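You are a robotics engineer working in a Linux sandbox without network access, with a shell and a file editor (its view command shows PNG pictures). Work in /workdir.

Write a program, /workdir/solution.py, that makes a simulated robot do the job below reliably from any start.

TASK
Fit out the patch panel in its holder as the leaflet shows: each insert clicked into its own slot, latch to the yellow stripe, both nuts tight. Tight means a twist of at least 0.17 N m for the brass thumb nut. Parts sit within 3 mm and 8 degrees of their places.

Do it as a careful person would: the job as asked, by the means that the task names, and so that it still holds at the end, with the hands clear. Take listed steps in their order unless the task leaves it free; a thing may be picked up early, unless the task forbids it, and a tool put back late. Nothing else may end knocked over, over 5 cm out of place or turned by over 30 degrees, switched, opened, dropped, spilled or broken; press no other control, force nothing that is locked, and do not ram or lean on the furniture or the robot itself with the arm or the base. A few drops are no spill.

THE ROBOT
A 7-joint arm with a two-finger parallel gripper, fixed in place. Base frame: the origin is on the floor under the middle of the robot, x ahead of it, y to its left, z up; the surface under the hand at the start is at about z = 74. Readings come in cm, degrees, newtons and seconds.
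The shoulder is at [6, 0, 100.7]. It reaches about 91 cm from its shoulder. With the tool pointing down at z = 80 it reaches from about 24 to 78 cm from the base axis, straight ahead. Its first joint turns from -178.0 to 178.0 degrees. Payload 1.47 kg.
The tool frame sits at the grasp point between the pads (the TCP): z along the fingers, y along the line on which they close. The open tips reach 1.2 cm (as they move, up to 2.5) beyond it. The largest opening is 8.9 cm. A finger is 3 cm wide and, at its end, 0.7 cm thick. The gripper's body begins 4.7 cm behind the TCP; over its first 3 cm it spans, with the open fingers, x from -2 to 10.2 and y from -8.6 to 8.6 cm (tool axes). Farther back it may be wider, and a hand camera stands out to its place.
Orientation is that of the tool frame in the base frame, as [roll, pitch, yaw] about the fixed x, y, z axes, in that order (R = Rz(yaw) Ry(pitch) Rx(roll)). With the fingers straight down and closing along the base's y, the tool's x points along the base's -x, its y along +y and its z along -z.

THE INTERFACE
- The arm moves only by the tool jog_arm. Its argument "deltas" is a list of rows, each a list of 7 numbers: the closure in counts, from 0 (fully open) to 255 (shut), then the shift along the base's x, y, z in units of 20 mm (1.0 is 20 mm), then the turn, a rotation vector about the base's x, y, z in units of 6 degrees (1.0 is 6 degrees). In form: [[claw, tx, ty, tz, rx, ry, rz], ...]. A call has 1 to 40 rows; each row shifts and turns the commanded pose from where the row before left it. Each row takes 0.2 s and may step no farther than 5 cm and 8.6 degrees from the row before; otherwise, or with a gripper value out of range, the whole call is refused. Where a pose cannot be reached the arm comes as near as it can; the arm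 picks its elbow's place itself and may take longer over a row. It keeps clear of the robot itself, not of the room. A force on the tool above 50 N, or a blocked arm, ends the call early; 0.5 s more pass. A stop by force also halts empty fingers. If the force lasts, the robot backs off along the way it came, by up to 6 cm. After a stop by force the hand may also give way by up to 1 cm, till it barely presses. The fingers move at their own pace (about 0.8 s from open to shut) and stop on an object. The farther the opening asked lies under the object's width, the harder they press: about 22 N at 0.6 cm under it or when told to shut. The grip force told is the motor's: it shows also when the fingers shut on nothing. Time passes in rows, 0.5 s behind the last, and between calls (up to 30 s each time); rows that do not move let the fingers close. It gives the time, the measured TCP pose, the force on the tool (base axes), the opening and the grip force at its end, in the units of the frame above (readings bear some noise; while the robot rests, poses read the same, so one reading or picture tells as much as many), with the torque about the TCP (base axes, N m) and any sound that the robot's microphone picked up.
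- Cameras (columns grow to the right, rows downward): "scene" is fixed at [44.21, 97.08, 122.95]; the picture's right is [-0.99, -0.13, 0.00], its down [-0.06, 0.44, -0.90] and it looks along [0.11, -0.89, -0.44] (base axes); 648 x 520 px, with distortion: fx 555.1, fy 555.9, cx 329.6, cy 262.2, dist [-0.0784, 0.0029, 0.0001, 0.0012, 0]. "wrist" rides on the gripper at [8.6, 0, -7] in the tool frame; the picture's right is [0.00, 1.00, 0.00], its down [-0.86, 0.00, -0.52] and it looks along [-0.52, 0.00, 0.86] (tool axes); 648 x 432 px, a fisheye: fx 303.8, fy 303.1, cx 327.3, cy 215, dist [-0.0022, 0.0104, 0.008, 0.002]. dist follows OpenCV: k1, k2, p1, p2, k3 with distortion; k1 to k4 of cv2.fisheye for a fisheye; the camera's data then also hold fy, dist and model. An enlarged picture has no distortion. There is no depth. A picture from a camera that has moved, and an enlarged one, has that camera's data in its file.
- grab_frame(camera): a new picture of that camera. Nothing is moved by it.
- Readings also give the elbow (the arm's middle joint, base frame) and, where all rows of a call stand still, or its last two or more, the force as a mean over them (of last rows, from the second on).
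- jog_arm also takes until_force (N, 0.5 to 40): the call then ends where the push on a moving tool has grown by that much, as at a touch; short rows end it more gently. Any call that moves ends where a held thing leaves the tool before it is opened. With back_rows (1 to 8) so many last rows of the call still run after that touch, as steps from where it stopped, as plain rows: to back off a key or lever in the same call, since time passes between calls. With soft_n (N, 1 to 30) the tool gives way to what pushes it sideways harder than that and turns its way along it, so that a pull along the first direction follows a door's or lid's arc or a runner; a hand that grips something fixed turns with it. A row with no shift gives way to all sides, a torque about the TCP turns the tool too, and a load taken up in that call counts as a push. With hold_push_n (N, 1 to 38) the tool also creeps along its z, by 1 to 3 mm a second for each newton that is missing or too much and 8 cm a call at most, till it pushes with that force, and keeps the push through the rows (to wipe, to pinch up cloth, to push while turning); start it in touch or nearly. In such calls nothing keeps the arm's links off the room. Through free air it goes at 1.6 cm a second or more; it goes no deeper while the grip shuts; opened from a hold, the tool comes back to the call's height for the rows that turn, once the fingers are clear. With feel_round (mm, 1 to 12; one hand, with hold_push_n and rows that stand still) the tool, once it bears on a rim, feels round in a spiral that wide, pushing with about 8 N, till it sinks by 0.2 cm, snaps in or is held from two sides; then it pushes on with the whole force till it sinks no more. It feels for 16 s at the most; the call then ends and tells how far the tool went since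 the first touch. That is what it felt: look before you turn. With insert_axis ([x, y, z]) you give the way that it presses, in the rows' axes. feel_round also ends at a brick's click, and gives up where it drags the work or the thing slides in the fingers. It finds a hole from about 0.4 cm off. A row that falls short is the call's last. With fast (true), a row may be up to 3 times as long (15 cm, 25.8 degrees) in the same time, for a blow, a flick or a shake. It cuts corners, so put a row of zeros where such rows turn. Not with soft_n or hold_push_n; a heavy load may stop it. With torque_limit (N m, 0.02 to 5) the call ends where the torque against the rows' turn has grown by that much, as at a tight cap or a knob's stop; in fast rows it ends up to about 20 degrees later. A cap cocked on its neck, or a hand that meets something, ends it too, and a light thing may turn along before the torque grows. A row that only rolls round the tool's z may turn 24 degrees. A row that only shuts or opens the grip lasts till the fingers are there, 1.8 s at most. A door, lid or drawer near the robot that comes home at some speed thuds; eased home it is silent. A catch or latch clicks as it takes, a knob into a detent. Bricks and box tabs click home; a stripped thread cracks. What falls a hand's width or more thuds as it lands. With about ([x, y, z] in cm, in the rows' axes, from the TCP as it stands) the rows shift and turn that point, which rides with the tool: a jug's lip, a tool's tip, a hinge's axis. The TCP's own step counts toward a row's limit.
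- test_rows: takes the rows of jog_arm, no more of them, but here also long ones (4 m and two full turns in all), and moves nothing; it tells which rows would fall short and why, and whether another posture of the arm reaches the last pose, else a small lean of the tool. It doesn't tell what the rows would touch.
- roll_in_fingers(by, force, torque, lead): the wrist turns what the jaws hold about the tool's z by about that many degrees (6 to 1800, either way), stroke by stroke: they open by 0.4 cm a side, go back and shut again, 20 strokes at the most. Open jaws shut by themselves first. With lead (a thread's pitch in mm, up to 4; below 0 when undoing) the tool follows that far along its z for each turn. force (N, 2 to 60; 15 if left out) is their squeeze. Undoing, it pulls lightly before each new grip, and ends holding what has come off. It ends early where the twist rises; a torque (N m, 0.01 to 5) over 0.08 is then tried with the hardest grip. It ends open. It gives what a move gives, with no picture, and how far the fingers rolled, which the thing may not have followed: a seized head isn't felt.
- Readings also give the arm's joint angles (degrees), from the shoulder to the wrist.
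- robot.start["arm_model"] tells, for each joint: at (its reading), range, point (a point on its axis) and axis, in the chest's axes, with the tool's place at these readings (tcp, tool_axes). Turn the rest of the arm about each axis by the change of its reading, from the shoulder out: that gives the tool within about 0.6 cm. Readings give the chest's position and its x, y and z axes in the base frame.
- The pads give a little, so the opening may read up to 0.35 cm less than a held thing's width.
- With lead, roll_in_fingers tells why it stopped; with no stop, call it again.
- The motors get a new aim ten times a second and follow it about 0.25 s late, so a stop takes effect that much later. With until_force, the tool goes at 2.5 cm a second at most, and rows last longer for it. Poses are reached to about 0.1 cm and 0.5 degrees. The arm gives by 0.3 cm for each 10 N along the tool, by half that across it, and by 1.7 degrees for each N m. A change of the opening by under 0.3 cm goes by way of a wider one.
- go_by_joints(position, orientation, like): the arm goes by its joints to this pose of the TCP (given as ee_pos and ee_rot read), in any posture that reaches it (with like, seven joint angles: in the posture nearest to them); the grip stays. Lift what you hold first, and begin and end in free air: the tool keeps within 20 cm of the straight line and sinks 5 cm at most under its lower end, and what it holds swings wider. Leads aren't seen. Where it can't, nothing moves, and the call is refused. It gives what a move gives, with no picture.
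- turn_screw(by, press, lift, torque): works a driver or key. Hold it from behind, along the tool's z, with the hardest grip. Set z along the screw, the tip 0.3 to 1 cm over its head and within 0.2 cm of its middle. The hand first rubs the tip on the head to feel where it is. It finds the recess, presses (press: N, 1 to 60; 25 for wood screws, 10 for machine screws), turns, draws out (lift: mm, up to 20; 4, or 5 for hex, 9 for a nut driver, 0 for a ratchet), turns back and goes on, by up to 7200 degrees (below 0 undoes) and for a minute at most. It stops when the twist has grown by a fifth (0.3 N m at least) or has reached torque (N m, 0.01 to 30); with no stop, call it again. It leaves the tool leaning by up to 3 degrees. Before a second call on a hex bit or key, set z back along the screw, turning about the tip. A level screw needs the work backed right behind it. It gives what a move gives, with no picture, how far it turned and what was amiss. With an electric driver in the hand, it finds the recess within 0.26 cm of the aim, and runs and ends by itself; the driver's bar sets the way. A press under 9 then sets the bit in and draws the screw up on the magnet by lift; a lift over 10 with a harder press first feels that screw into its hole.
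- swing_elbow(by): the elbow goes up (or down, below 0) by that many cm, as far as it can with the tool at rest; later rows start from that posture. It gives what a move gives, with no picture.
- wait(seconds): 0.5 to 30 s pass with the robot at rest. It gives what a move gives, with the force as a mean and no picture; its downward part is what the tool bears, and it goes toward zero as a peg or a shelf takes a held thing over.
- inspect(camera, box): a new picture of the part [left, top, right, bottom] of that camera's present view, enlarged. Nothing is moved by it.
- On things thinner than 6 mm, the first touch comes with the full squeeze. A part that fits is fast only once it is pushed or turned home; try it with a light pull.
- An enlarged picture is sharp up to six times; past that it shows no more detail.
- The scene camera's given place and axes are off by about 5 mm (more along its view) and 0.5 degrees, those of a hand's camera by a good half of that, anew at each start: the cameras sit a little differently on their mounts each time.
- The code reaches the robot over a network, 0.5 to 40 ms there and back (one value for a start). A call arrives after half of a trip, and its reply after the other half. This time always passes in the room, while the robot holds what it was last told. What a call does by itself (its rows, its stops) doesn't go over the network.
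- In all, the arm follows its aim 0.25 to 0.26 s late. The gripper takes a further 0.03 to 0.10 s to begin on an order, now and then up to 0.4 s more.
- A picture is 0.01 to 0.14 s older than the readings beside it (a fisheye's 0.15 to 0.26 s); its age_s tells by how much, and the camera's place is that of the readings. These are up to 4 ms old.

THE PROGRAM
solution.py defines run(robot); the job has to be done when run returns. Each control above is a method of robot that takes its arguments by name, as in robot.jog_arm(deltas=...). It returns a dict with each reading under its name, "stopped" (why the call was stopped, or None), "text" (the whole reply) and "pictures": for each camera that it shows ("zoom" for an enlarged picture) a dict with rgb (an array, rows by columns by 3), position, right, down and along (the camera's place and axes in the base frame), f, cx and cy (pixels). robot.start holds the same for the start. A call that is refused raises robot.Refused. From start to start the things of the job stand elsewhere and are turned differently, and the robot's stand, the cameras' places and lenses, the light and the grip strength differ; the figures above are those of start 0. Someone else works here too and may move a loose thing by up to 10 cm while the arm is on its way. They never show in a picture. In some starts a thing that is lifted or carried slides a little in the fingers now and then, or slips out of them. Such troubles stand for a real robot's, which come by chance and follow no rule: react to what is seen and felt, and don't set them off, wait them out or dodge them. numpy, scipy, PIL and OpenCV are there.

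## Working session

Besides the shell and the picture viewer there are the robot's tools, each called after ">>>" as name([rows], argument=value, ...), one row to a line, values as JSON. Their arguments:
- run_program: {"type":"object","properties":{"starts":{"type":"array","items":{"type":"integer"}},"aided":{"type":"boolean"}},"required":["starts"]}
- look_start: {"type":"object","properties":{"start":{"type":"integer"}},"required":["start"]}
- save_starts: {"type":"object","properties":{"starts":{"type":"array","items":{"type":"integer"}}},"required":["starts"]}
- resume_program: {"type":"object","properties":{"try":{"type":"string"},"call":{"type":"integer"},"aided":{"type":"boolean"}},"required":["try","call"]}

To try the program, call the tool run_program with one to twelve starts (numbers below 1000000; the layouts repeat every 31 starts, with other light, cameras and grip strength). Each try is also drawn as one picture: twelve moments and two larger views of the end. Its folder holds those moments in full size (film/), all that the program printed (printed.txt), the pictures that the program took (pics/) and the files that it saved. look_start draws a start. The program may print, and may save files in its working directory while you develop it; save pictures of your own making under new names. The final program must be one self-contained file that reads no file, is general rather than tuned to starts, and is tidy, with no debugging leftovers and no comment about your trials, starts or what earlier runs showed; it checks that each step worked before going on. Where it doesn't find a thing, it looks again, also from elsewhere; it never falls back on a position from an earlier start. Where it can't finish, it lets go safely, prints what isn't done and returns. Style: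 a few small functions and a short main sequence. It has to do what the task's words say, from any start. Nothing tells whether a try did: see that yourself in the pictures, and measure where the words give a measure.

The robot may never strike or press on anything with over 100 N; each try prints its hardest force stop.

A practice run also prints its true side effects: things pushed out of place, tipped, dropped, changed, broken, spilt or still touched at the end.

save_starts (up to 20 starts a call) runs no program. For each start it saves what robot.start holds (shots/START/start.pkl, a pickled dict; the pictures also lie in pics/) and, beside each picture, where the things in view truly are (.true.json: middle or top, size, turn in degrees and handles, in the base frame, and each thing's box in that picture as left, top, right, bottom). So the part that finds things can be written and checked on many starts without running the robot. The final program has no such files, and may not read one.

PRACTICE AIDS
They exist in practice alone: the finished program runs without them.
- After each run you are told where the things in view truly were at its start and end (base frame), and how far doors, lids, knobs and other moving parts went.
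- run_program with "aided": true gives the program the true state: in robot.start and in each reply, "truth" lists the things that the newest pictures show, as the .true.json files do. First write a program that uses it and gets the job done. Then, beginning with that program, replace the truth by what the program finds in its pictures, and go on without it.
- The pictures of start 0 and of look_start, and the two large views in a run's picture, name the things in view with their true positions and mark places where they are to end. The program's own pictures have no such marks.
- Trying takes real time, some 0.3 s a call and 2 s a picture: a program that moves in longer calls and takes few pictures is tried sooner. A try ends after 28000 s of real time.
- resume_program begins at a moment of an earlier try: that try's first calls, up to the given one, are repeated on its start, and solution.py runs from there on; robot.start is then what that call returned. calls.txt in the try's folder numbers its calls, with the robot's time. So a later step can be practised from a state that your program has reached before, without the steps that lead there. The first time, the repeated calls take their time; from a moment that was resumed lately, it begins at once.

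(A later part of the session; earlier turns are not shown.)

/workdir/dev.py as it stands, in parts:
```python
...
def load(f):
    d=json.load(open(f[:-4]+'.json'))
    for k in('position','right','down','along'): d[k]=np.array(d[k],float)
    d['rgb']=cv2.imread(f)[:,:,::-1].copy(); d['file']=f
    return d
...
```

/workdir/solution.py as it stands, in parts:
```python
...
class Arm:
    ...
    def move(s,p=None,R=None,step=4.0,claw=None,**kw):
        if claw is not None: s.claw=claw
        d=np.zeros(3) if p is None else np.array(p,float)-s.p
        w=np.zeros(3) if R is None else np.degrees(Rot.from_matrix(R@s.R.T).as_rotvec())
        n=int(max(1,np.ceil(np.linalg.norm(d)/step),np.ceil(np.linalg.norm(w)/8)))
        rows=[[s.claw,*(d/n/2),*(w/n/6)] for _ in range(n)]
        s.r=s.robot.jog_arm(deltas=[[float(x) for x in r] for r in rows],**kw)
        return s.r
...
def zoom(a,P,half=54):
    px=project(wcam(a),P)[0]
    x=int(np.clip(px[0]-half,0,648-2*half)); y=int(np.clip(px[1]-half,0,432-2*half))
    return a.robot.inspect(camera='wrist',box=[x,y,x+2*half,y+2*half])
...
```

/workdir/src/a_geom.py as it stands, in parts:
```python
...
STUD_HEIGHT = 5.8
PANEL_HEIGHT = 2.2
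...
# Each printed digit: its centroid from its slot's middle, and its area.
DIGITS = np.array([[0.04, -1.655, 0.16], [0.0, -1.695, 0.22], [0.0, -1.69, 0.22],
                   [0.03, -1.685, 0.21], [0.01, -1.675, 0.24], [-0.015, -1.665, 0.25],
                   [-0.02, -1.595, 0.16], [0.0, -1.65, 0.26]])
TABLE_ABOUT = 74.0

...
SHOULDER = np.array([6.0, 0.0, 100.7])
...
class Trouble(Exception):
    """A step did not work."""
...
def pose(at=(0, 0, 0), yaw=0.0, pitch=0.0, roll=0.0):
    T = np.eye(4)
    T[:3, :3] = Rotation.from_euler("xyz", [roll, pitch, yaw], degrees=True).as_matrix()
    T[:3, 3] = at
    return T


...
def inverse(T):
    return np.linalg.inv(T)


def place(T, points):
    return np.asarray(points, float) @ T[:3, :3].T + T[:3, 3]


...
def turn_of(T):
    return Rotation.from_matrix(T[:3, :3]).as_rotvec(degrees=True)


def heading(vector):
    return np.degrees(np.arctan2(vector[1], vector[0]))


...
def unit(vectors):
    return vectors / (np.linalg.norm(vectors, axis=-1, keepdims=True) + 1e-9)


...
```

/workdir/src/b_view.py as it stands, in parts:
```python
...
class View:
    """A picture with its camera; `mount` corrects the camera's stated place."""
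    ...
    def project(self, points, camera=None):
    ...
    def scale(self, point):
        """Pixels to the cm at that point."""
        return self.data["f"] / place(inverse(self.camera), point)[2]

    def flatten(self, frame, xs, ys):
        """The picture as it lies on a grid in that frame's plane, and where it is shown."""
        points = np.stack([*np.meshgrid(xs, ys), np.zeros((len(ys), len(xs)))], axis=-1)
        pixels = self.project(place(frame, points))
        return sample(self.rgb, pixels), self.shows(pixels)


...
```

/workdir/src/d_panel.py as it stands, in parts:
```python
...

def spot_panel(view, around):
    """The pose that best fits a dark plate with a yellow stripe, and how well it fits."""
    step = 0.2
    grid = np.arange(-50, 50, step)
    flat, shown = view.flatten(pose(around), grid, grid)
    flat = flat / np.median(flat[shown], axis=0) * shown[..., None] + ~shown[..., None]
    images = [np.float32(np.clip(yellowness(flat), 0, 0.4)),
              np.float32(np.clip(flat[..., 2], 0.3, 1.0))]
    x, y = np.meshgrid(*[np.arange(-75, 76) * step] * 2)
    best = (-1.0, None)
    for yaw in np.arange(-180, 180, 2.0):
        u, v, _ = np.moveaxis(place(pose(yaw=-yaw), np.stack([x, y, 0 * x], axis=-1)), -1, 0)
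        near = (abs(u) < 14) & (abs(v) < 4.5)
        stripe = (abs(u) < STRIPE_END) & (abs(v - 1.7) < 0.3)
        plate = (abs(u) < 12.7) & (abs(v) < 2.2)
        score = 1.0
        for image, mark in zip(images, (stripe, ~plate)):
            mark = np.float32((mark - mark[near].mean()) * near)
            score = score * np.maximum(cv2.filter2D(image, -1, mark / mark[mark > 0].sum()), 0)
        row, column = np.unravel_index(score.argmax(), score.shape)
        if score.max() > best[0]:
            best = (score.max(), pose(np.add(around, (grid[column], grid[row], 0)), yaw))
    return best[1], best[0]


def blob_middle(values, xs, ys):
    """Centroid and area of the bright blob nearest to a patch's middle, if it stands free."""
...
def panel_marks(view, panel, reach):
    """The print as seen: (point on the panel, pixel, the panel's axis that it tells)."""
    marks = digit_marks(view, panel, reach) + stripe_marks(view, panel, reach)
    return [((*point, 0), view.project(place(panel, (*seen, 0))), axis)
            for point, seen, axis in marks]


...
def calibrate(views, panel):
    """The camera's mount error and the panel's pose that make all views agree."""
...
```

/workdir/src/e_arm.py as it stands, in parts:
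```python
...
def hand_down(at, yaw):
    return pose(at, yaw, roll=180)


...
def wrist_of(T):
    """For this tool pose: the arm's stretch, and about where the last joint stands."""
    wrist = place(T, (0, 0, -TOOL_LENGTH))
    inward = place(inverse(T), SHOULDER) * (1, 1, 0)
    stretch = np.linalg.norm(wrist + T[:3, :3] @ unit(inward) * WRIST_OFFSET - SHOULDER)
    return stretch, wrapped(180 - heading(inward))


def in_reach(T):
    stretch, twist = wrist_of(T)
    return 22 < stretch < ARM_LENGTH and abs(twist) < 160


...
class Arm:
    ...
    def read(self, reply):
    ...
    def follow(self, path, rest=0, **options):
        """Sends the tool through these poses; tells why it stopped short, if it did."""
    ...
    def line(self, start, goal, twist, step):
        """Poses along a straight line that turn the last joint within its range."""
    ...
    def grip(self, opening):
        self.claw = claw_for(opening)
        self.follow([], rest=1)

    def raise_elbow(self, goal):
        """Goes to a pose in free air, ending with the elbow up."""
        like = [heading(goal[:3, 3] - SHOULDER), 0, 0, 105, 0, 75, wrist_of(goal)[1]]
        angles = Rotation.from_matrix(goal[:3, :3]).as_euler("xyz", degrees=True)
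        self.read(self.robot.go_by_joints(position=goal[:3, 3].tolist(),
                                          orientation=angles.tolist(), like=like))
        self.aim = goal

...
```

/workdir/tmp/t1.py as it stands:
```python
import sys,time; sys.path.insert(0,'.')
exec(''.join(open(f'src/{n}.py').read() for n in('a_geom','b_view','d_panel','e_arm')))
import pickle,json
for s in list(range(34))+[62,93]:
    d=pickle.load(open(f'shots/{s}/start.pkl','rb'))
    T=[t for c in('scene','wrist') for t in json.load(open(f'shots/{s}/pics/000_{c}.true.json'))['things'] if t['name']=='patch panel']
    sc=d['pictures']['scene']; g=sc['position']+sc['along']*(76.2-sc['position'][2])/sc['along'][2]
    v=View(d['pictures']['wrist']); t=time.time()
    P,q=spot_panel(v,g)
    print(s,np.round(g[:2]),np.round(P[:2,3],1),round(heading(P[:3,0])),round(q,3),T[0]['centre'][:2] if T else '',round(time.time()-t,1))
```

View /workdir/tmp/s1.png

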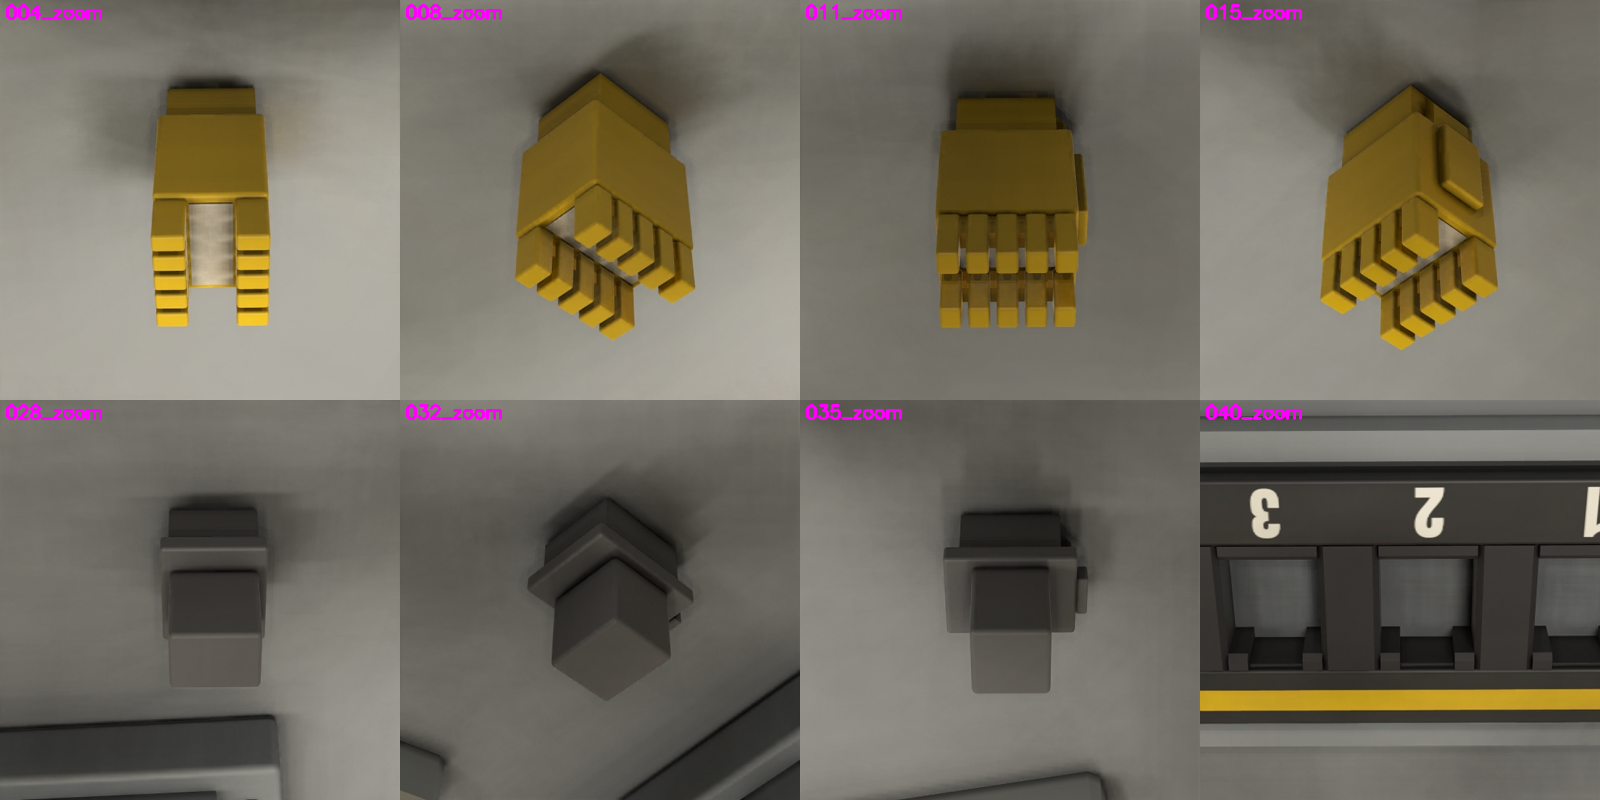

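View /workdir/tmp/s2.png

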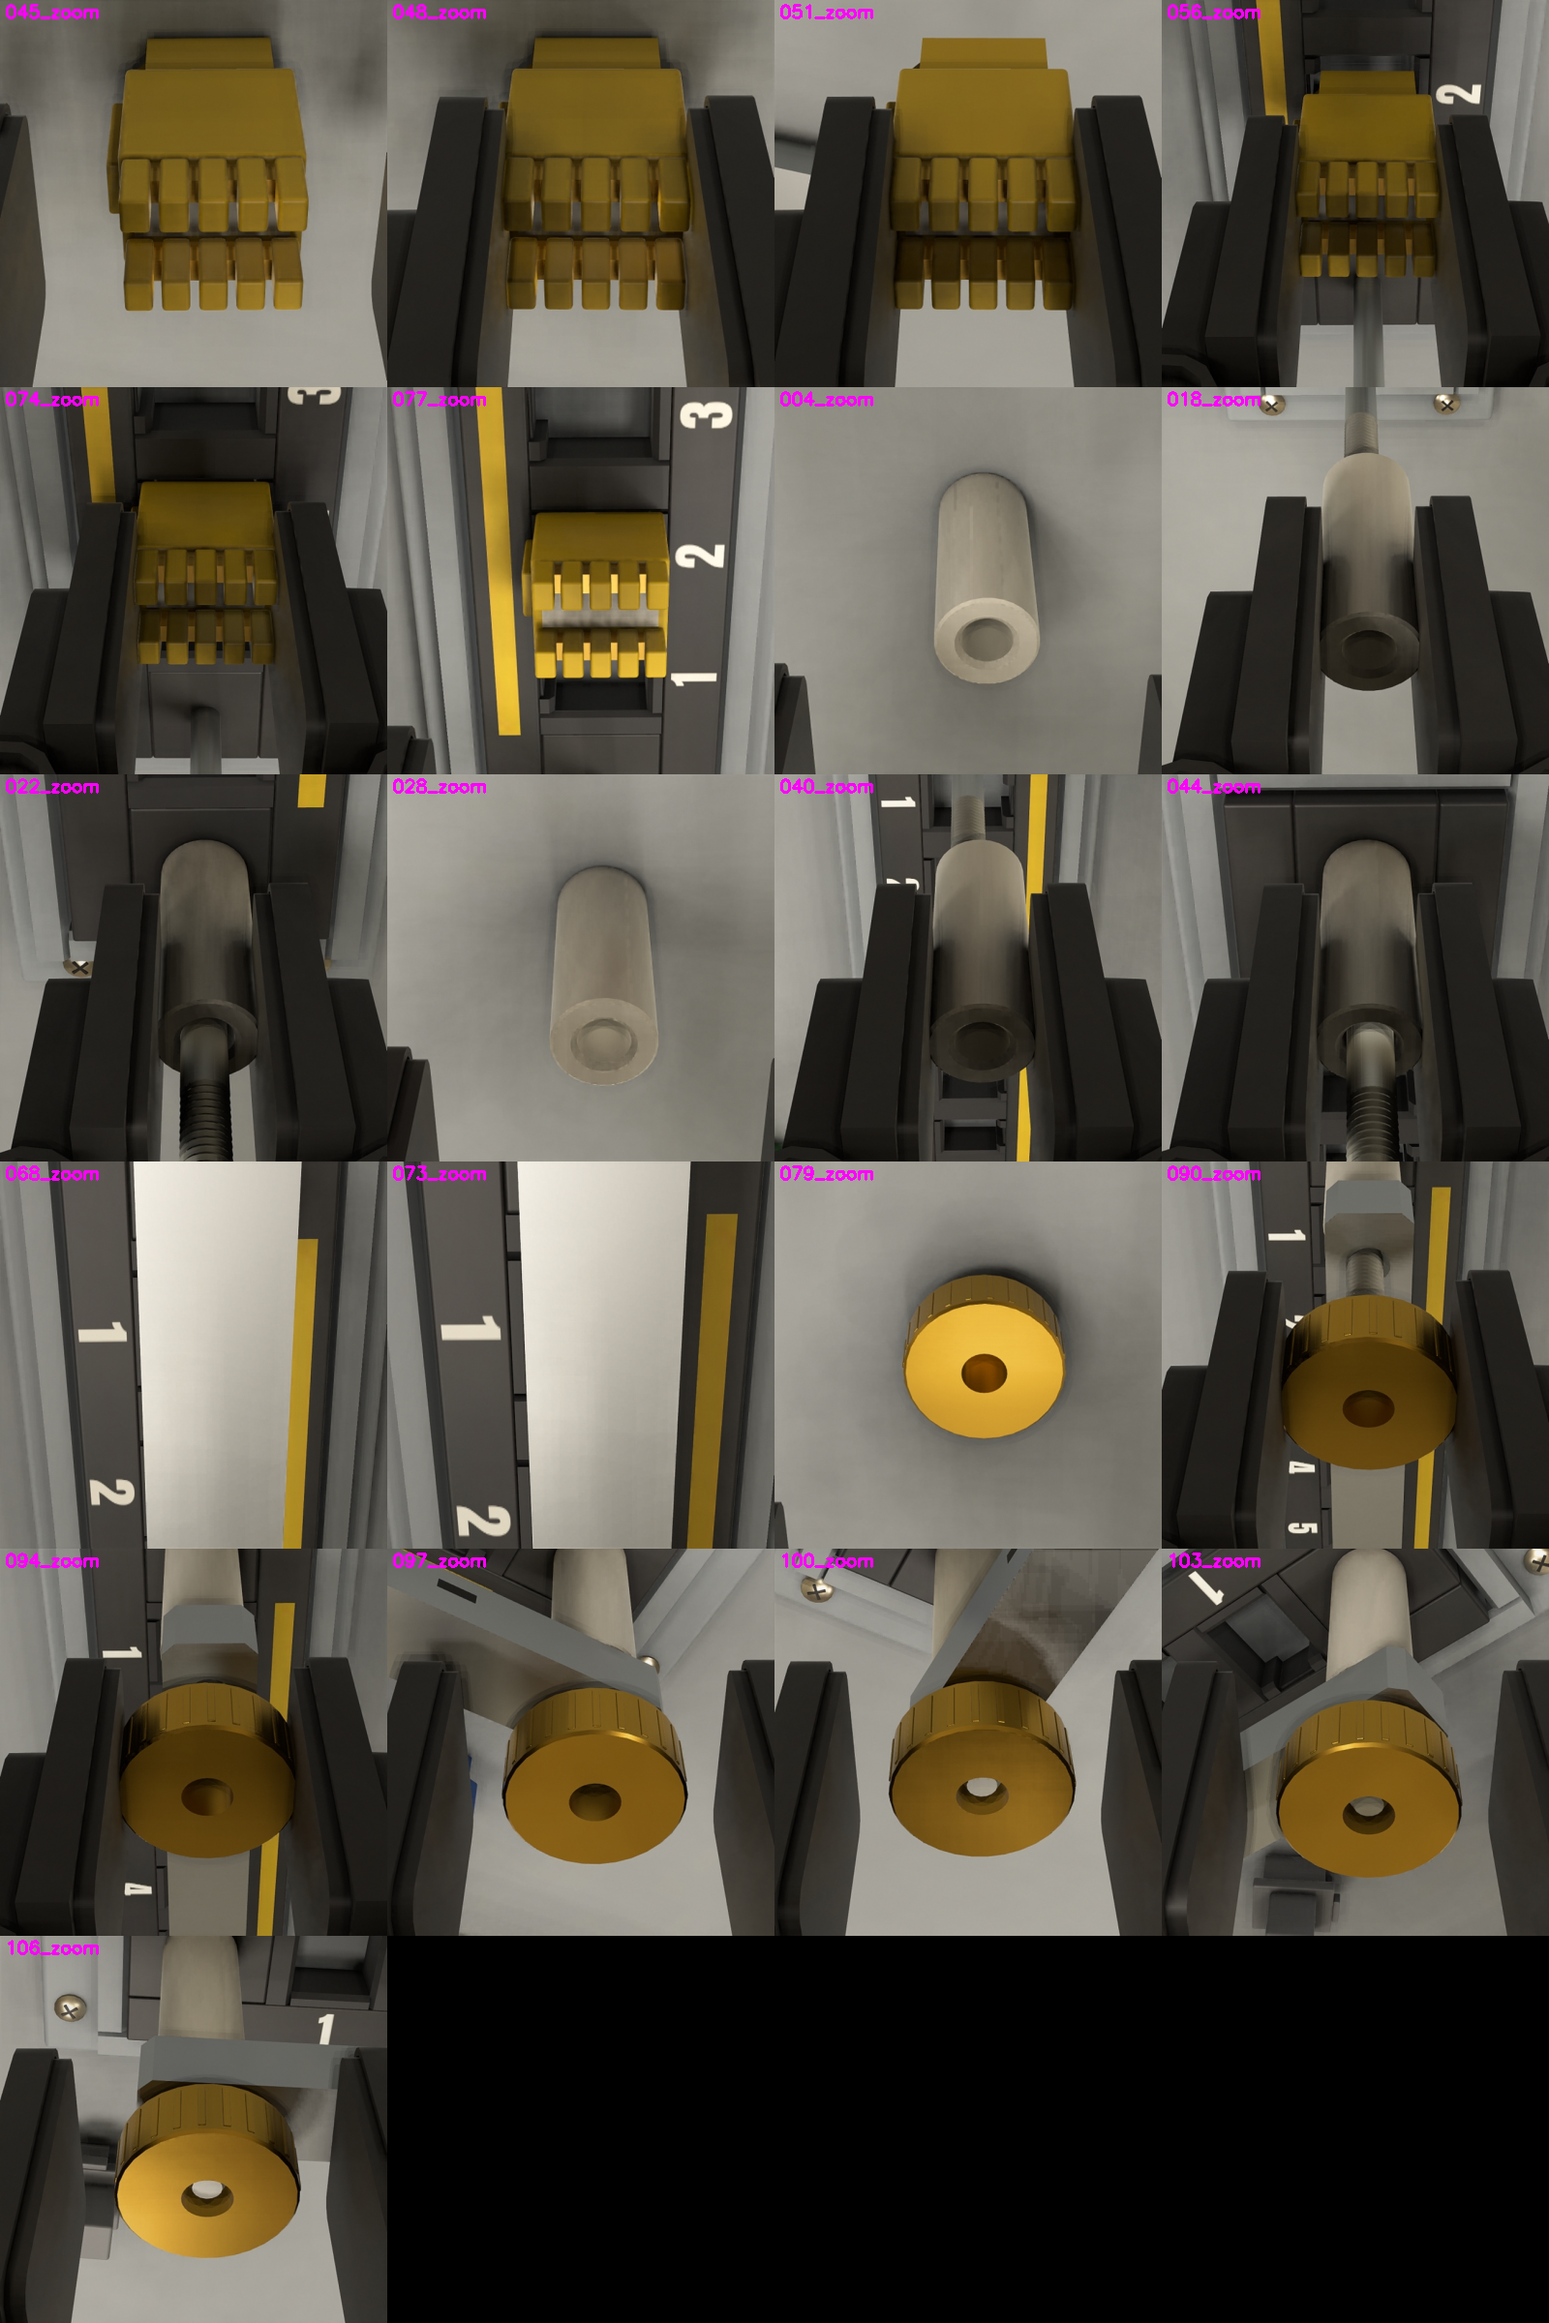

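```bash
cd /workdir && cat > tmp/digits.py <<'E'
import sys; sys.path.insert(0,'.')
exec(''.join(open(f'src/{n}.py').read() for n in('a_geom','b_view','d_panel','e_arm')))
import dev,glob,time
views=[View(dev.load(f)) for f in sorted(glob.glob('runs/007_start1/pics/*_zoom.png'))]
panel=pose((72.5,11,76.2),-90)
t=time.time()
mount,P=calibrate(views,panel)
print(time.time()-t,np.round(mount[:3,3],3),np.round(turn_of(mount),3),np.round(P[:3,3],3),heading(P[:3,0]))
A=[[] for _ in range(8)]
offsets=np.arange(-.6,.6,.015)
for v in views:
    print(round(v.scale(P[:3,3])),len(panel_marks(v,P,.1)),end='; ')
    for i,(slot,(dx,y,area)) in enumerate(zip(SLOT_X,DIGITS)):
        flat,shown=v.flatten(P,slot+dx+offsets,y+offsets)
        f=blob_middle(flat.min(axis=-1)*shown,slot+dx+offsets,y+offsets)
        if f and shown.all(): A[i].append((f[0]-slot,f[1],f[2]))
print()
for a in A: print(len(a),np.round(np.median(a,0),3),np.round(np.std(a,0),3))
E
python tmp/digits.py
cat > tmp/reach.py <<'E'
import sys; sys.path.insert(0,'.')
exec(''.join(open(f'src/{n}.py').read() for n in('a_geom','b_view','d_panel','e_arm')))
import pickle,json
TR={}
for s in range(31):
    th={}
    for c in('scene','wrist'):
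        for t in json.load(open(f'shots/{s}/pics/000_{c}.true.json'))['things']: th[(t['name'],*t['centre'])]=t
    th=list(th.values()); TR[s]=th
    p=[t for t in th if t['name']=='patch panel']
    if not p: print(s,'no panel'); continue
    P=pose((*p[0]['centre'][:2],76.2),p[0]['yaw'])
    r=[np.hypot(*(place(P,(x,0,0))-SHOULDER)[:2]) for x in STUD_X]
    parts=[t for t in th if any(k in t['name'] for k in('jack','blank','spacer','nut','cable bar'))]
    rr=sorted([np.hypot(*(np.array(t['centre'])-SHOULDER)[:2]) for t in parts])
    uv=np.array([place(inverse(P),t['centre'])[:2] for t in parts])
    print(s,p[0]['centre'][:2],p[0]['yaw'],np.round(r,1),len(parts),'r',round(rr[0]),[round(x) for x in rr if x>70],uv.min(0).round(),uv.max(0).round())
pickle.dump(TR,open('tmp/truth.pkl','wb'))
E
python tmp/reach.py
```

```text
2.3317623138427734 [-0.204  0.09   0.487] [0.184 0.16  0.224] [72.553 11.028 76.221] -89.92953707496308
25 29; 25 29; 25 29; 25 29; 25 29; 25 29; 25 29; 121 8; 90 7; 110 3; 61 5; 102 7; 
8 [ 0.034 -1.664  0.186] [0.015 0.011 0.012]
8 [ 0.006 -1.676  0.276] [0.014 0.011 0.011]
8 [ 0.006 -1.679  0.264] [0.013 0.008 0.01 ]
8 [ 0.021 -1.671  0.274] [0.014 0.009 0.008]
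8 [-0.002 -1.668  0.294] [0.014 0.009 0.011]
8 [-0.008 -1.672  0.316] [0.015 0.008 0.015]
8 [-0.013 -1.607  0.209] [0.015 0.008 0.01 ]
8 [-0.008 -1.661  0.323] [0.016 0.008 0.014]
0 no panel
1 [72.5, 11.0] -90.0 [70.1 66.5] 13 r 45 [75, 75, 76, 78, 80] [-26. -22.] [18. 10.]
2 [67.5, 11.0] -90.0 [65.4 61.5] 13 r 51 [71, 83] [-28. -14.] [30. 13.]
3 [67.5, 11.0] -90.0 [65.4 61.5] 13 r 36 [72, 75] [-28. -26.] [31. 11.]
4 [66.1, -29.4] -135.0 [71.4 64.1] 13 r 37 [73, 73, 74, 79] [-19. -27.] [33.  8.]
5 [67.5, 16.0] -90.0 [67.3 61.7] 13 r 41 [71, 73] [-22. -23.] [22.  8.]
6 [19.0, 67.5] 0.0 [67.5 71.7] 13 r 47 [71, 71, 74, 75, 77] [-28. -22.] [31. 10.]
7 [62.5, 31.0] -90.0 [70.6 59.8] 13 r 45 [76] [-30. -22.] [30.  7.]
8 [67.5, 1.0] -90.0 [62.7 62.4] 13 r 44 [71, 72, 72] [-19. -19.] [30. 10.]
9 no panel
10 no panel
11 [67.5, 21.0] -90.0 [69.5 62.3] 13 r 45 [72, 75] [-26. -20.] [34.  9.]
12 [67.5, 21.0] -90.0 [69.5 62.3] 13 r 39 [72, 79, 80] [-22. -24.] [22. 10.]
13 [62.5, 16.0] -90.0 [62.7 56.7] 13 r 35 [71, 85] [-28. -22.] [25. 16.]
14 no panel
15 [62.5, 16.0] -90.0 [62.7 56.7] 13 r 31 [71, 74] [-29. -26.] [32. 12.]
16 [67.5, 11.0] -90.0 [65.4 61.5] 13 r 39 [72] [-25. -23.] [28.  7.]
17 [62.5, 26.0] -90.0 [67.7 58.4] 13 r 37 [70, 75, 77] [-28. -23.] [30. 18.]
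18 [67.5, 21.0] -90.0 [69.5 62.3] 13 r 36 [71, 74, 79] [-22. -28.] [25.  8.]
19 no panel
20 [67.5, 16.0] -90.0 [67.3 61.7] 13 r 44 [70, 71, 78] [-25. -18.] [34.  8.]
21 no panel
22 [62.5, 11.0] -90.0 [60.7 56.5] 13 r 34 [76] [-24. -23.] [25. 11.]
23 no panel
24 no panel
25 no panel
26 no panel
27 no panel
28 [67.5, 11.0] -90.0 [65.4 61.5] 13 r 36 [] [-29. -25.] [34.  4.]
29 no panel
30 [62.5, 21.0] -90.0 [65.1 57.3] 13 r 40 [75, 76] [-26. -20.] [29.  8.]
```

```bash
cd /workdir && python - <<'E'
import pickle,numpy as np
for s in (0,1,4,6,9,10,14,19,21,23,24,25,26,27,29,35-31):
    d=pickle.load(open(f'shots/{s}/start.pkl','rb'))
    print(s,d['ee_pos'],d['ee_rot'],d['chest position'],np.round(d['chest axes'][0],2),d['arm_model']['joints'][0] if isinstance(d['arm_model'],dict) and 'joints' in d['arm_model'] else '')
d=pickle.load(open('shots/6/start.pkl','rb')); print(d['arm_model']); print(d['text'])
E
python tmp/t1.py 2>&1 | head -31 > tmp/panels.txt; cat tmp/panels.txt
```

```text
0 [45.15, -10.34, 102.04] [180.0, 0.0, -179.9] [-0.01, 0.01, 100.69] [1. 0. 0.] 
1 [45.53, 6.66, 108.86] [-180.0, 0.0, 180.0] [-0.01, -0.0, 100.7] [1. 0. 0.] 
4 [45.46, -8.84, 102.65] [-180.0, 0.0, -180.0] [-0.0, -0.0, 100.71] [ 1. -0.  0.] 
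6 [20.32, 46.69, 100.15] [-180.0, 0.0, -180.0] [-0.0, 0.01, 100.7] [ 1. -0.  0.] 
9 [46.27, -16.74, 108.58] [180.0, 0.0, -180.0] [-0.01, 0.01, 100.71] [1. 0. 0.] 
10 [40.94, -34.28, 105.35] [180.0, 0.0, -180.0] [0.01, 0.01, 100.69] [1. 0. 0.] 
14 [43.56, -15.02, 104.53] [180.0, 0.0, -180.0] [-0.02, -0.0, 100.7] [1. 0. 0.] 
19 [25.6, 43.87, 103.49] [-180.0, 0.0, 180.0] [-0.0, -0.02, 100.7] [1. 0. 0.] 
21 [42.43, -1.64, 102.03] [-179.9, 0.1, 180.0] [0.01, 0.01, 100.69] [1. 0. 0.] 
23 [30.9, 32.55, 106.72] [180.0, 0.0, 180.0] [0.0, 0.0, 100.7] [1. 0. 0.] 
24 [15.75, 33.98, 108.28] [-180.0, 0.0, -179.9] [0.02, 0.01, 100.69] [1. 0. 0.] 
25 [47.32, -21.19, 103.07] [180.0, 0.0, 180.0] [-0.02, 0.02, 100.7] [1. 0. 0.] 
26 [45.38, -24.68, 102.63] [180.0, 0.0, -180.0] [-0.02, 0.01, 100.69] [1. 0. 0.] 
27 [46.06, -4.86, 108.76] [-180.0, 0.0, -179.9] [0.0, 0.01, 100.7] [1. 0. 0.] 
29 [44.6, -12.5, 105.33] [-180.0, 0.0, -179.9] [0.0, 0.01, 100.69] [1. 0. 0.] 
4 [45.46, -8.84, 102.65] [-180.0, 0.0, -180.0] [-0.0, -0.0, 100.71] [ 1. -0.  0.] 
{'at': [70.0, 2.39, 3.04, 108.44, -0.14, 69.18, -106.9], 'range': [[-175.0, 175.0], [-116.0, 118.0], [-175.0, 175.0], [-3.0, 181.0], [-175.0, 175.0], [-95.0, 178.0], [-175.0, 175.0]], 'point': [[6.0, 0.0, 0.0], [6.0, 0.0, 0.0], [6.42, 1.15, 29.27], [7.95, 6.16, 29.06], [18.08, 39.42, 24.13], [18.08, 39.42, 24.13], [20.3, 46.69, 14.43]], 'axis': [[0.0, 0.0, 1.0], [-0.9397, 0.3421, 0.0], [0.0143, 0.0392, 0.9991], [-0.9565, 0.2918, 0.0022], [0.272, 0.8942, -0.3554], [-0.9567, 0.291, -0.0001], [0.0001, 0.0, -1.0]], 'slides': [False, False, False, False, False, False, False], 'tcp': [20.3, 46.69, -0.55], 'tool_axes': [[-1.0, 0.0003, -0.0001], [0.0003, 1.0, 0.0], [0.0001, 0.0, -1.0]]}
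time_s: 0.0
ee_pos: [20.32, 46.69, 100.15]
ee_rot: [-180.0, 0.0, -180.0]
ft_force: [0.5, 0.0, 0.0]
ft_torque: [0.04, -0.02, 0.02]
width: 8.88
gripper_force: 0.1
joint angles: [70.0, 2.4, 3.0, 108.4, -0.1, 69.2, -106.9]
elbow: [8.23, 6.23, 129.6]
chest position: [-0.0, 0.01, 100.7]
chest axes: [[1.0, -0.0004, 0.0], [0.0004, 1.0, 0.0], [0.0, 0.0, 1.0]]
0 [56.  2.] [62.3 21.9] -90 0.135  9.1
1 [ 81. -20.] [72.6 11.1] -90 0.139 [72.5, 11.0] 9.4
2 [70. 41.] [67.2 11. ] -90 0.096 [67.5, 11.0] 7.2
3 [ 96. -15.] [67.6 10.4] -90 0.085 [67.5, 11.0] 10.5
4 [105. -22.] [ 66.3 -29.4] -134 0.067 [66.1, -29.4] 8.4
5 [75. 54.] [67.5 16.5] -90 0.096 [67.5, 16.0] 10.1
6 [57. 59.] [19.3 68. ] 0 0.124 [19.0, 67.5] 9.1
7 [52.  2.] [62.4 30.6] -90 0.104 [62.5, 31.0] 8.9
8 [ 81. -44.] [66.4  1.1] -90 0.058 [67.5, 1.0] 7.6
9 [81. -3.] [62.5 15.8] -90 0.13  8.1
10 [ 62. -36.] [62.1 11.4] -90 0.133  8.2
11 [72. -3.] [67.  20.8] -90 0.137 [67.5, 21.0] 9.2
12 [68. 46.] [67.  20.7] -90 0.066 [67.5, 21.0] 11.4
13 [73. -2.] [62.2 16. ] -90 0.142 [62.5, 16.0] 7.8
14 [75. 64.] [62.3 25.7] -90 0.118  8.5
15 [85. 55.] [62.3 15.8] -90 0.114 [62.5, 16.0] 8.8
16 [84. 35.] [67.5 11.3] -90 0.13 [67.5, 11.0] 8.5
17 [78. 44.] [62.  25.8] -90 0.107 [62.5, 26.0] 9.2
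18 [59. -2.] [67.2 20.7] -90 0.112 [67.5, 21.0] 7.6
19 [77. -4.] [62.5 20.8] -90 0.038  8.7
20 [65. -4.] [67.  16.1] -90 0.084 [67.5, 16.0] 8.4
21 [82. -8.] [62.3 26.2] -90 0.092  9.1
22 [ 75. -29.] [62.4 11.3] -90 0.124 [62.5, 11.0] 8.4
23 [57. 67.] [61.7 21.2] -90 0.094  9.2
24 [53.  3.] [61.8 20.6] -90 0.108  8.1
25 [82. 48.] [72.6 15.3] -90 0.092  7.5
26 [72. 24.] [67.   0.7] -90 0.098  10.2
27 [82. 49.] [62.4 31.3] -90 0.14  9.0
28 [ 74. -14.] [67.5 10.6] -90 0.142 [67.5, 11.0] 9.4
29 [93. 38.] [67.3 10.9] -90 0.088  9.7
30 [64.  4.] [62.6 22.1] -90 0.101 [62.5, 21.0] 8.9
```

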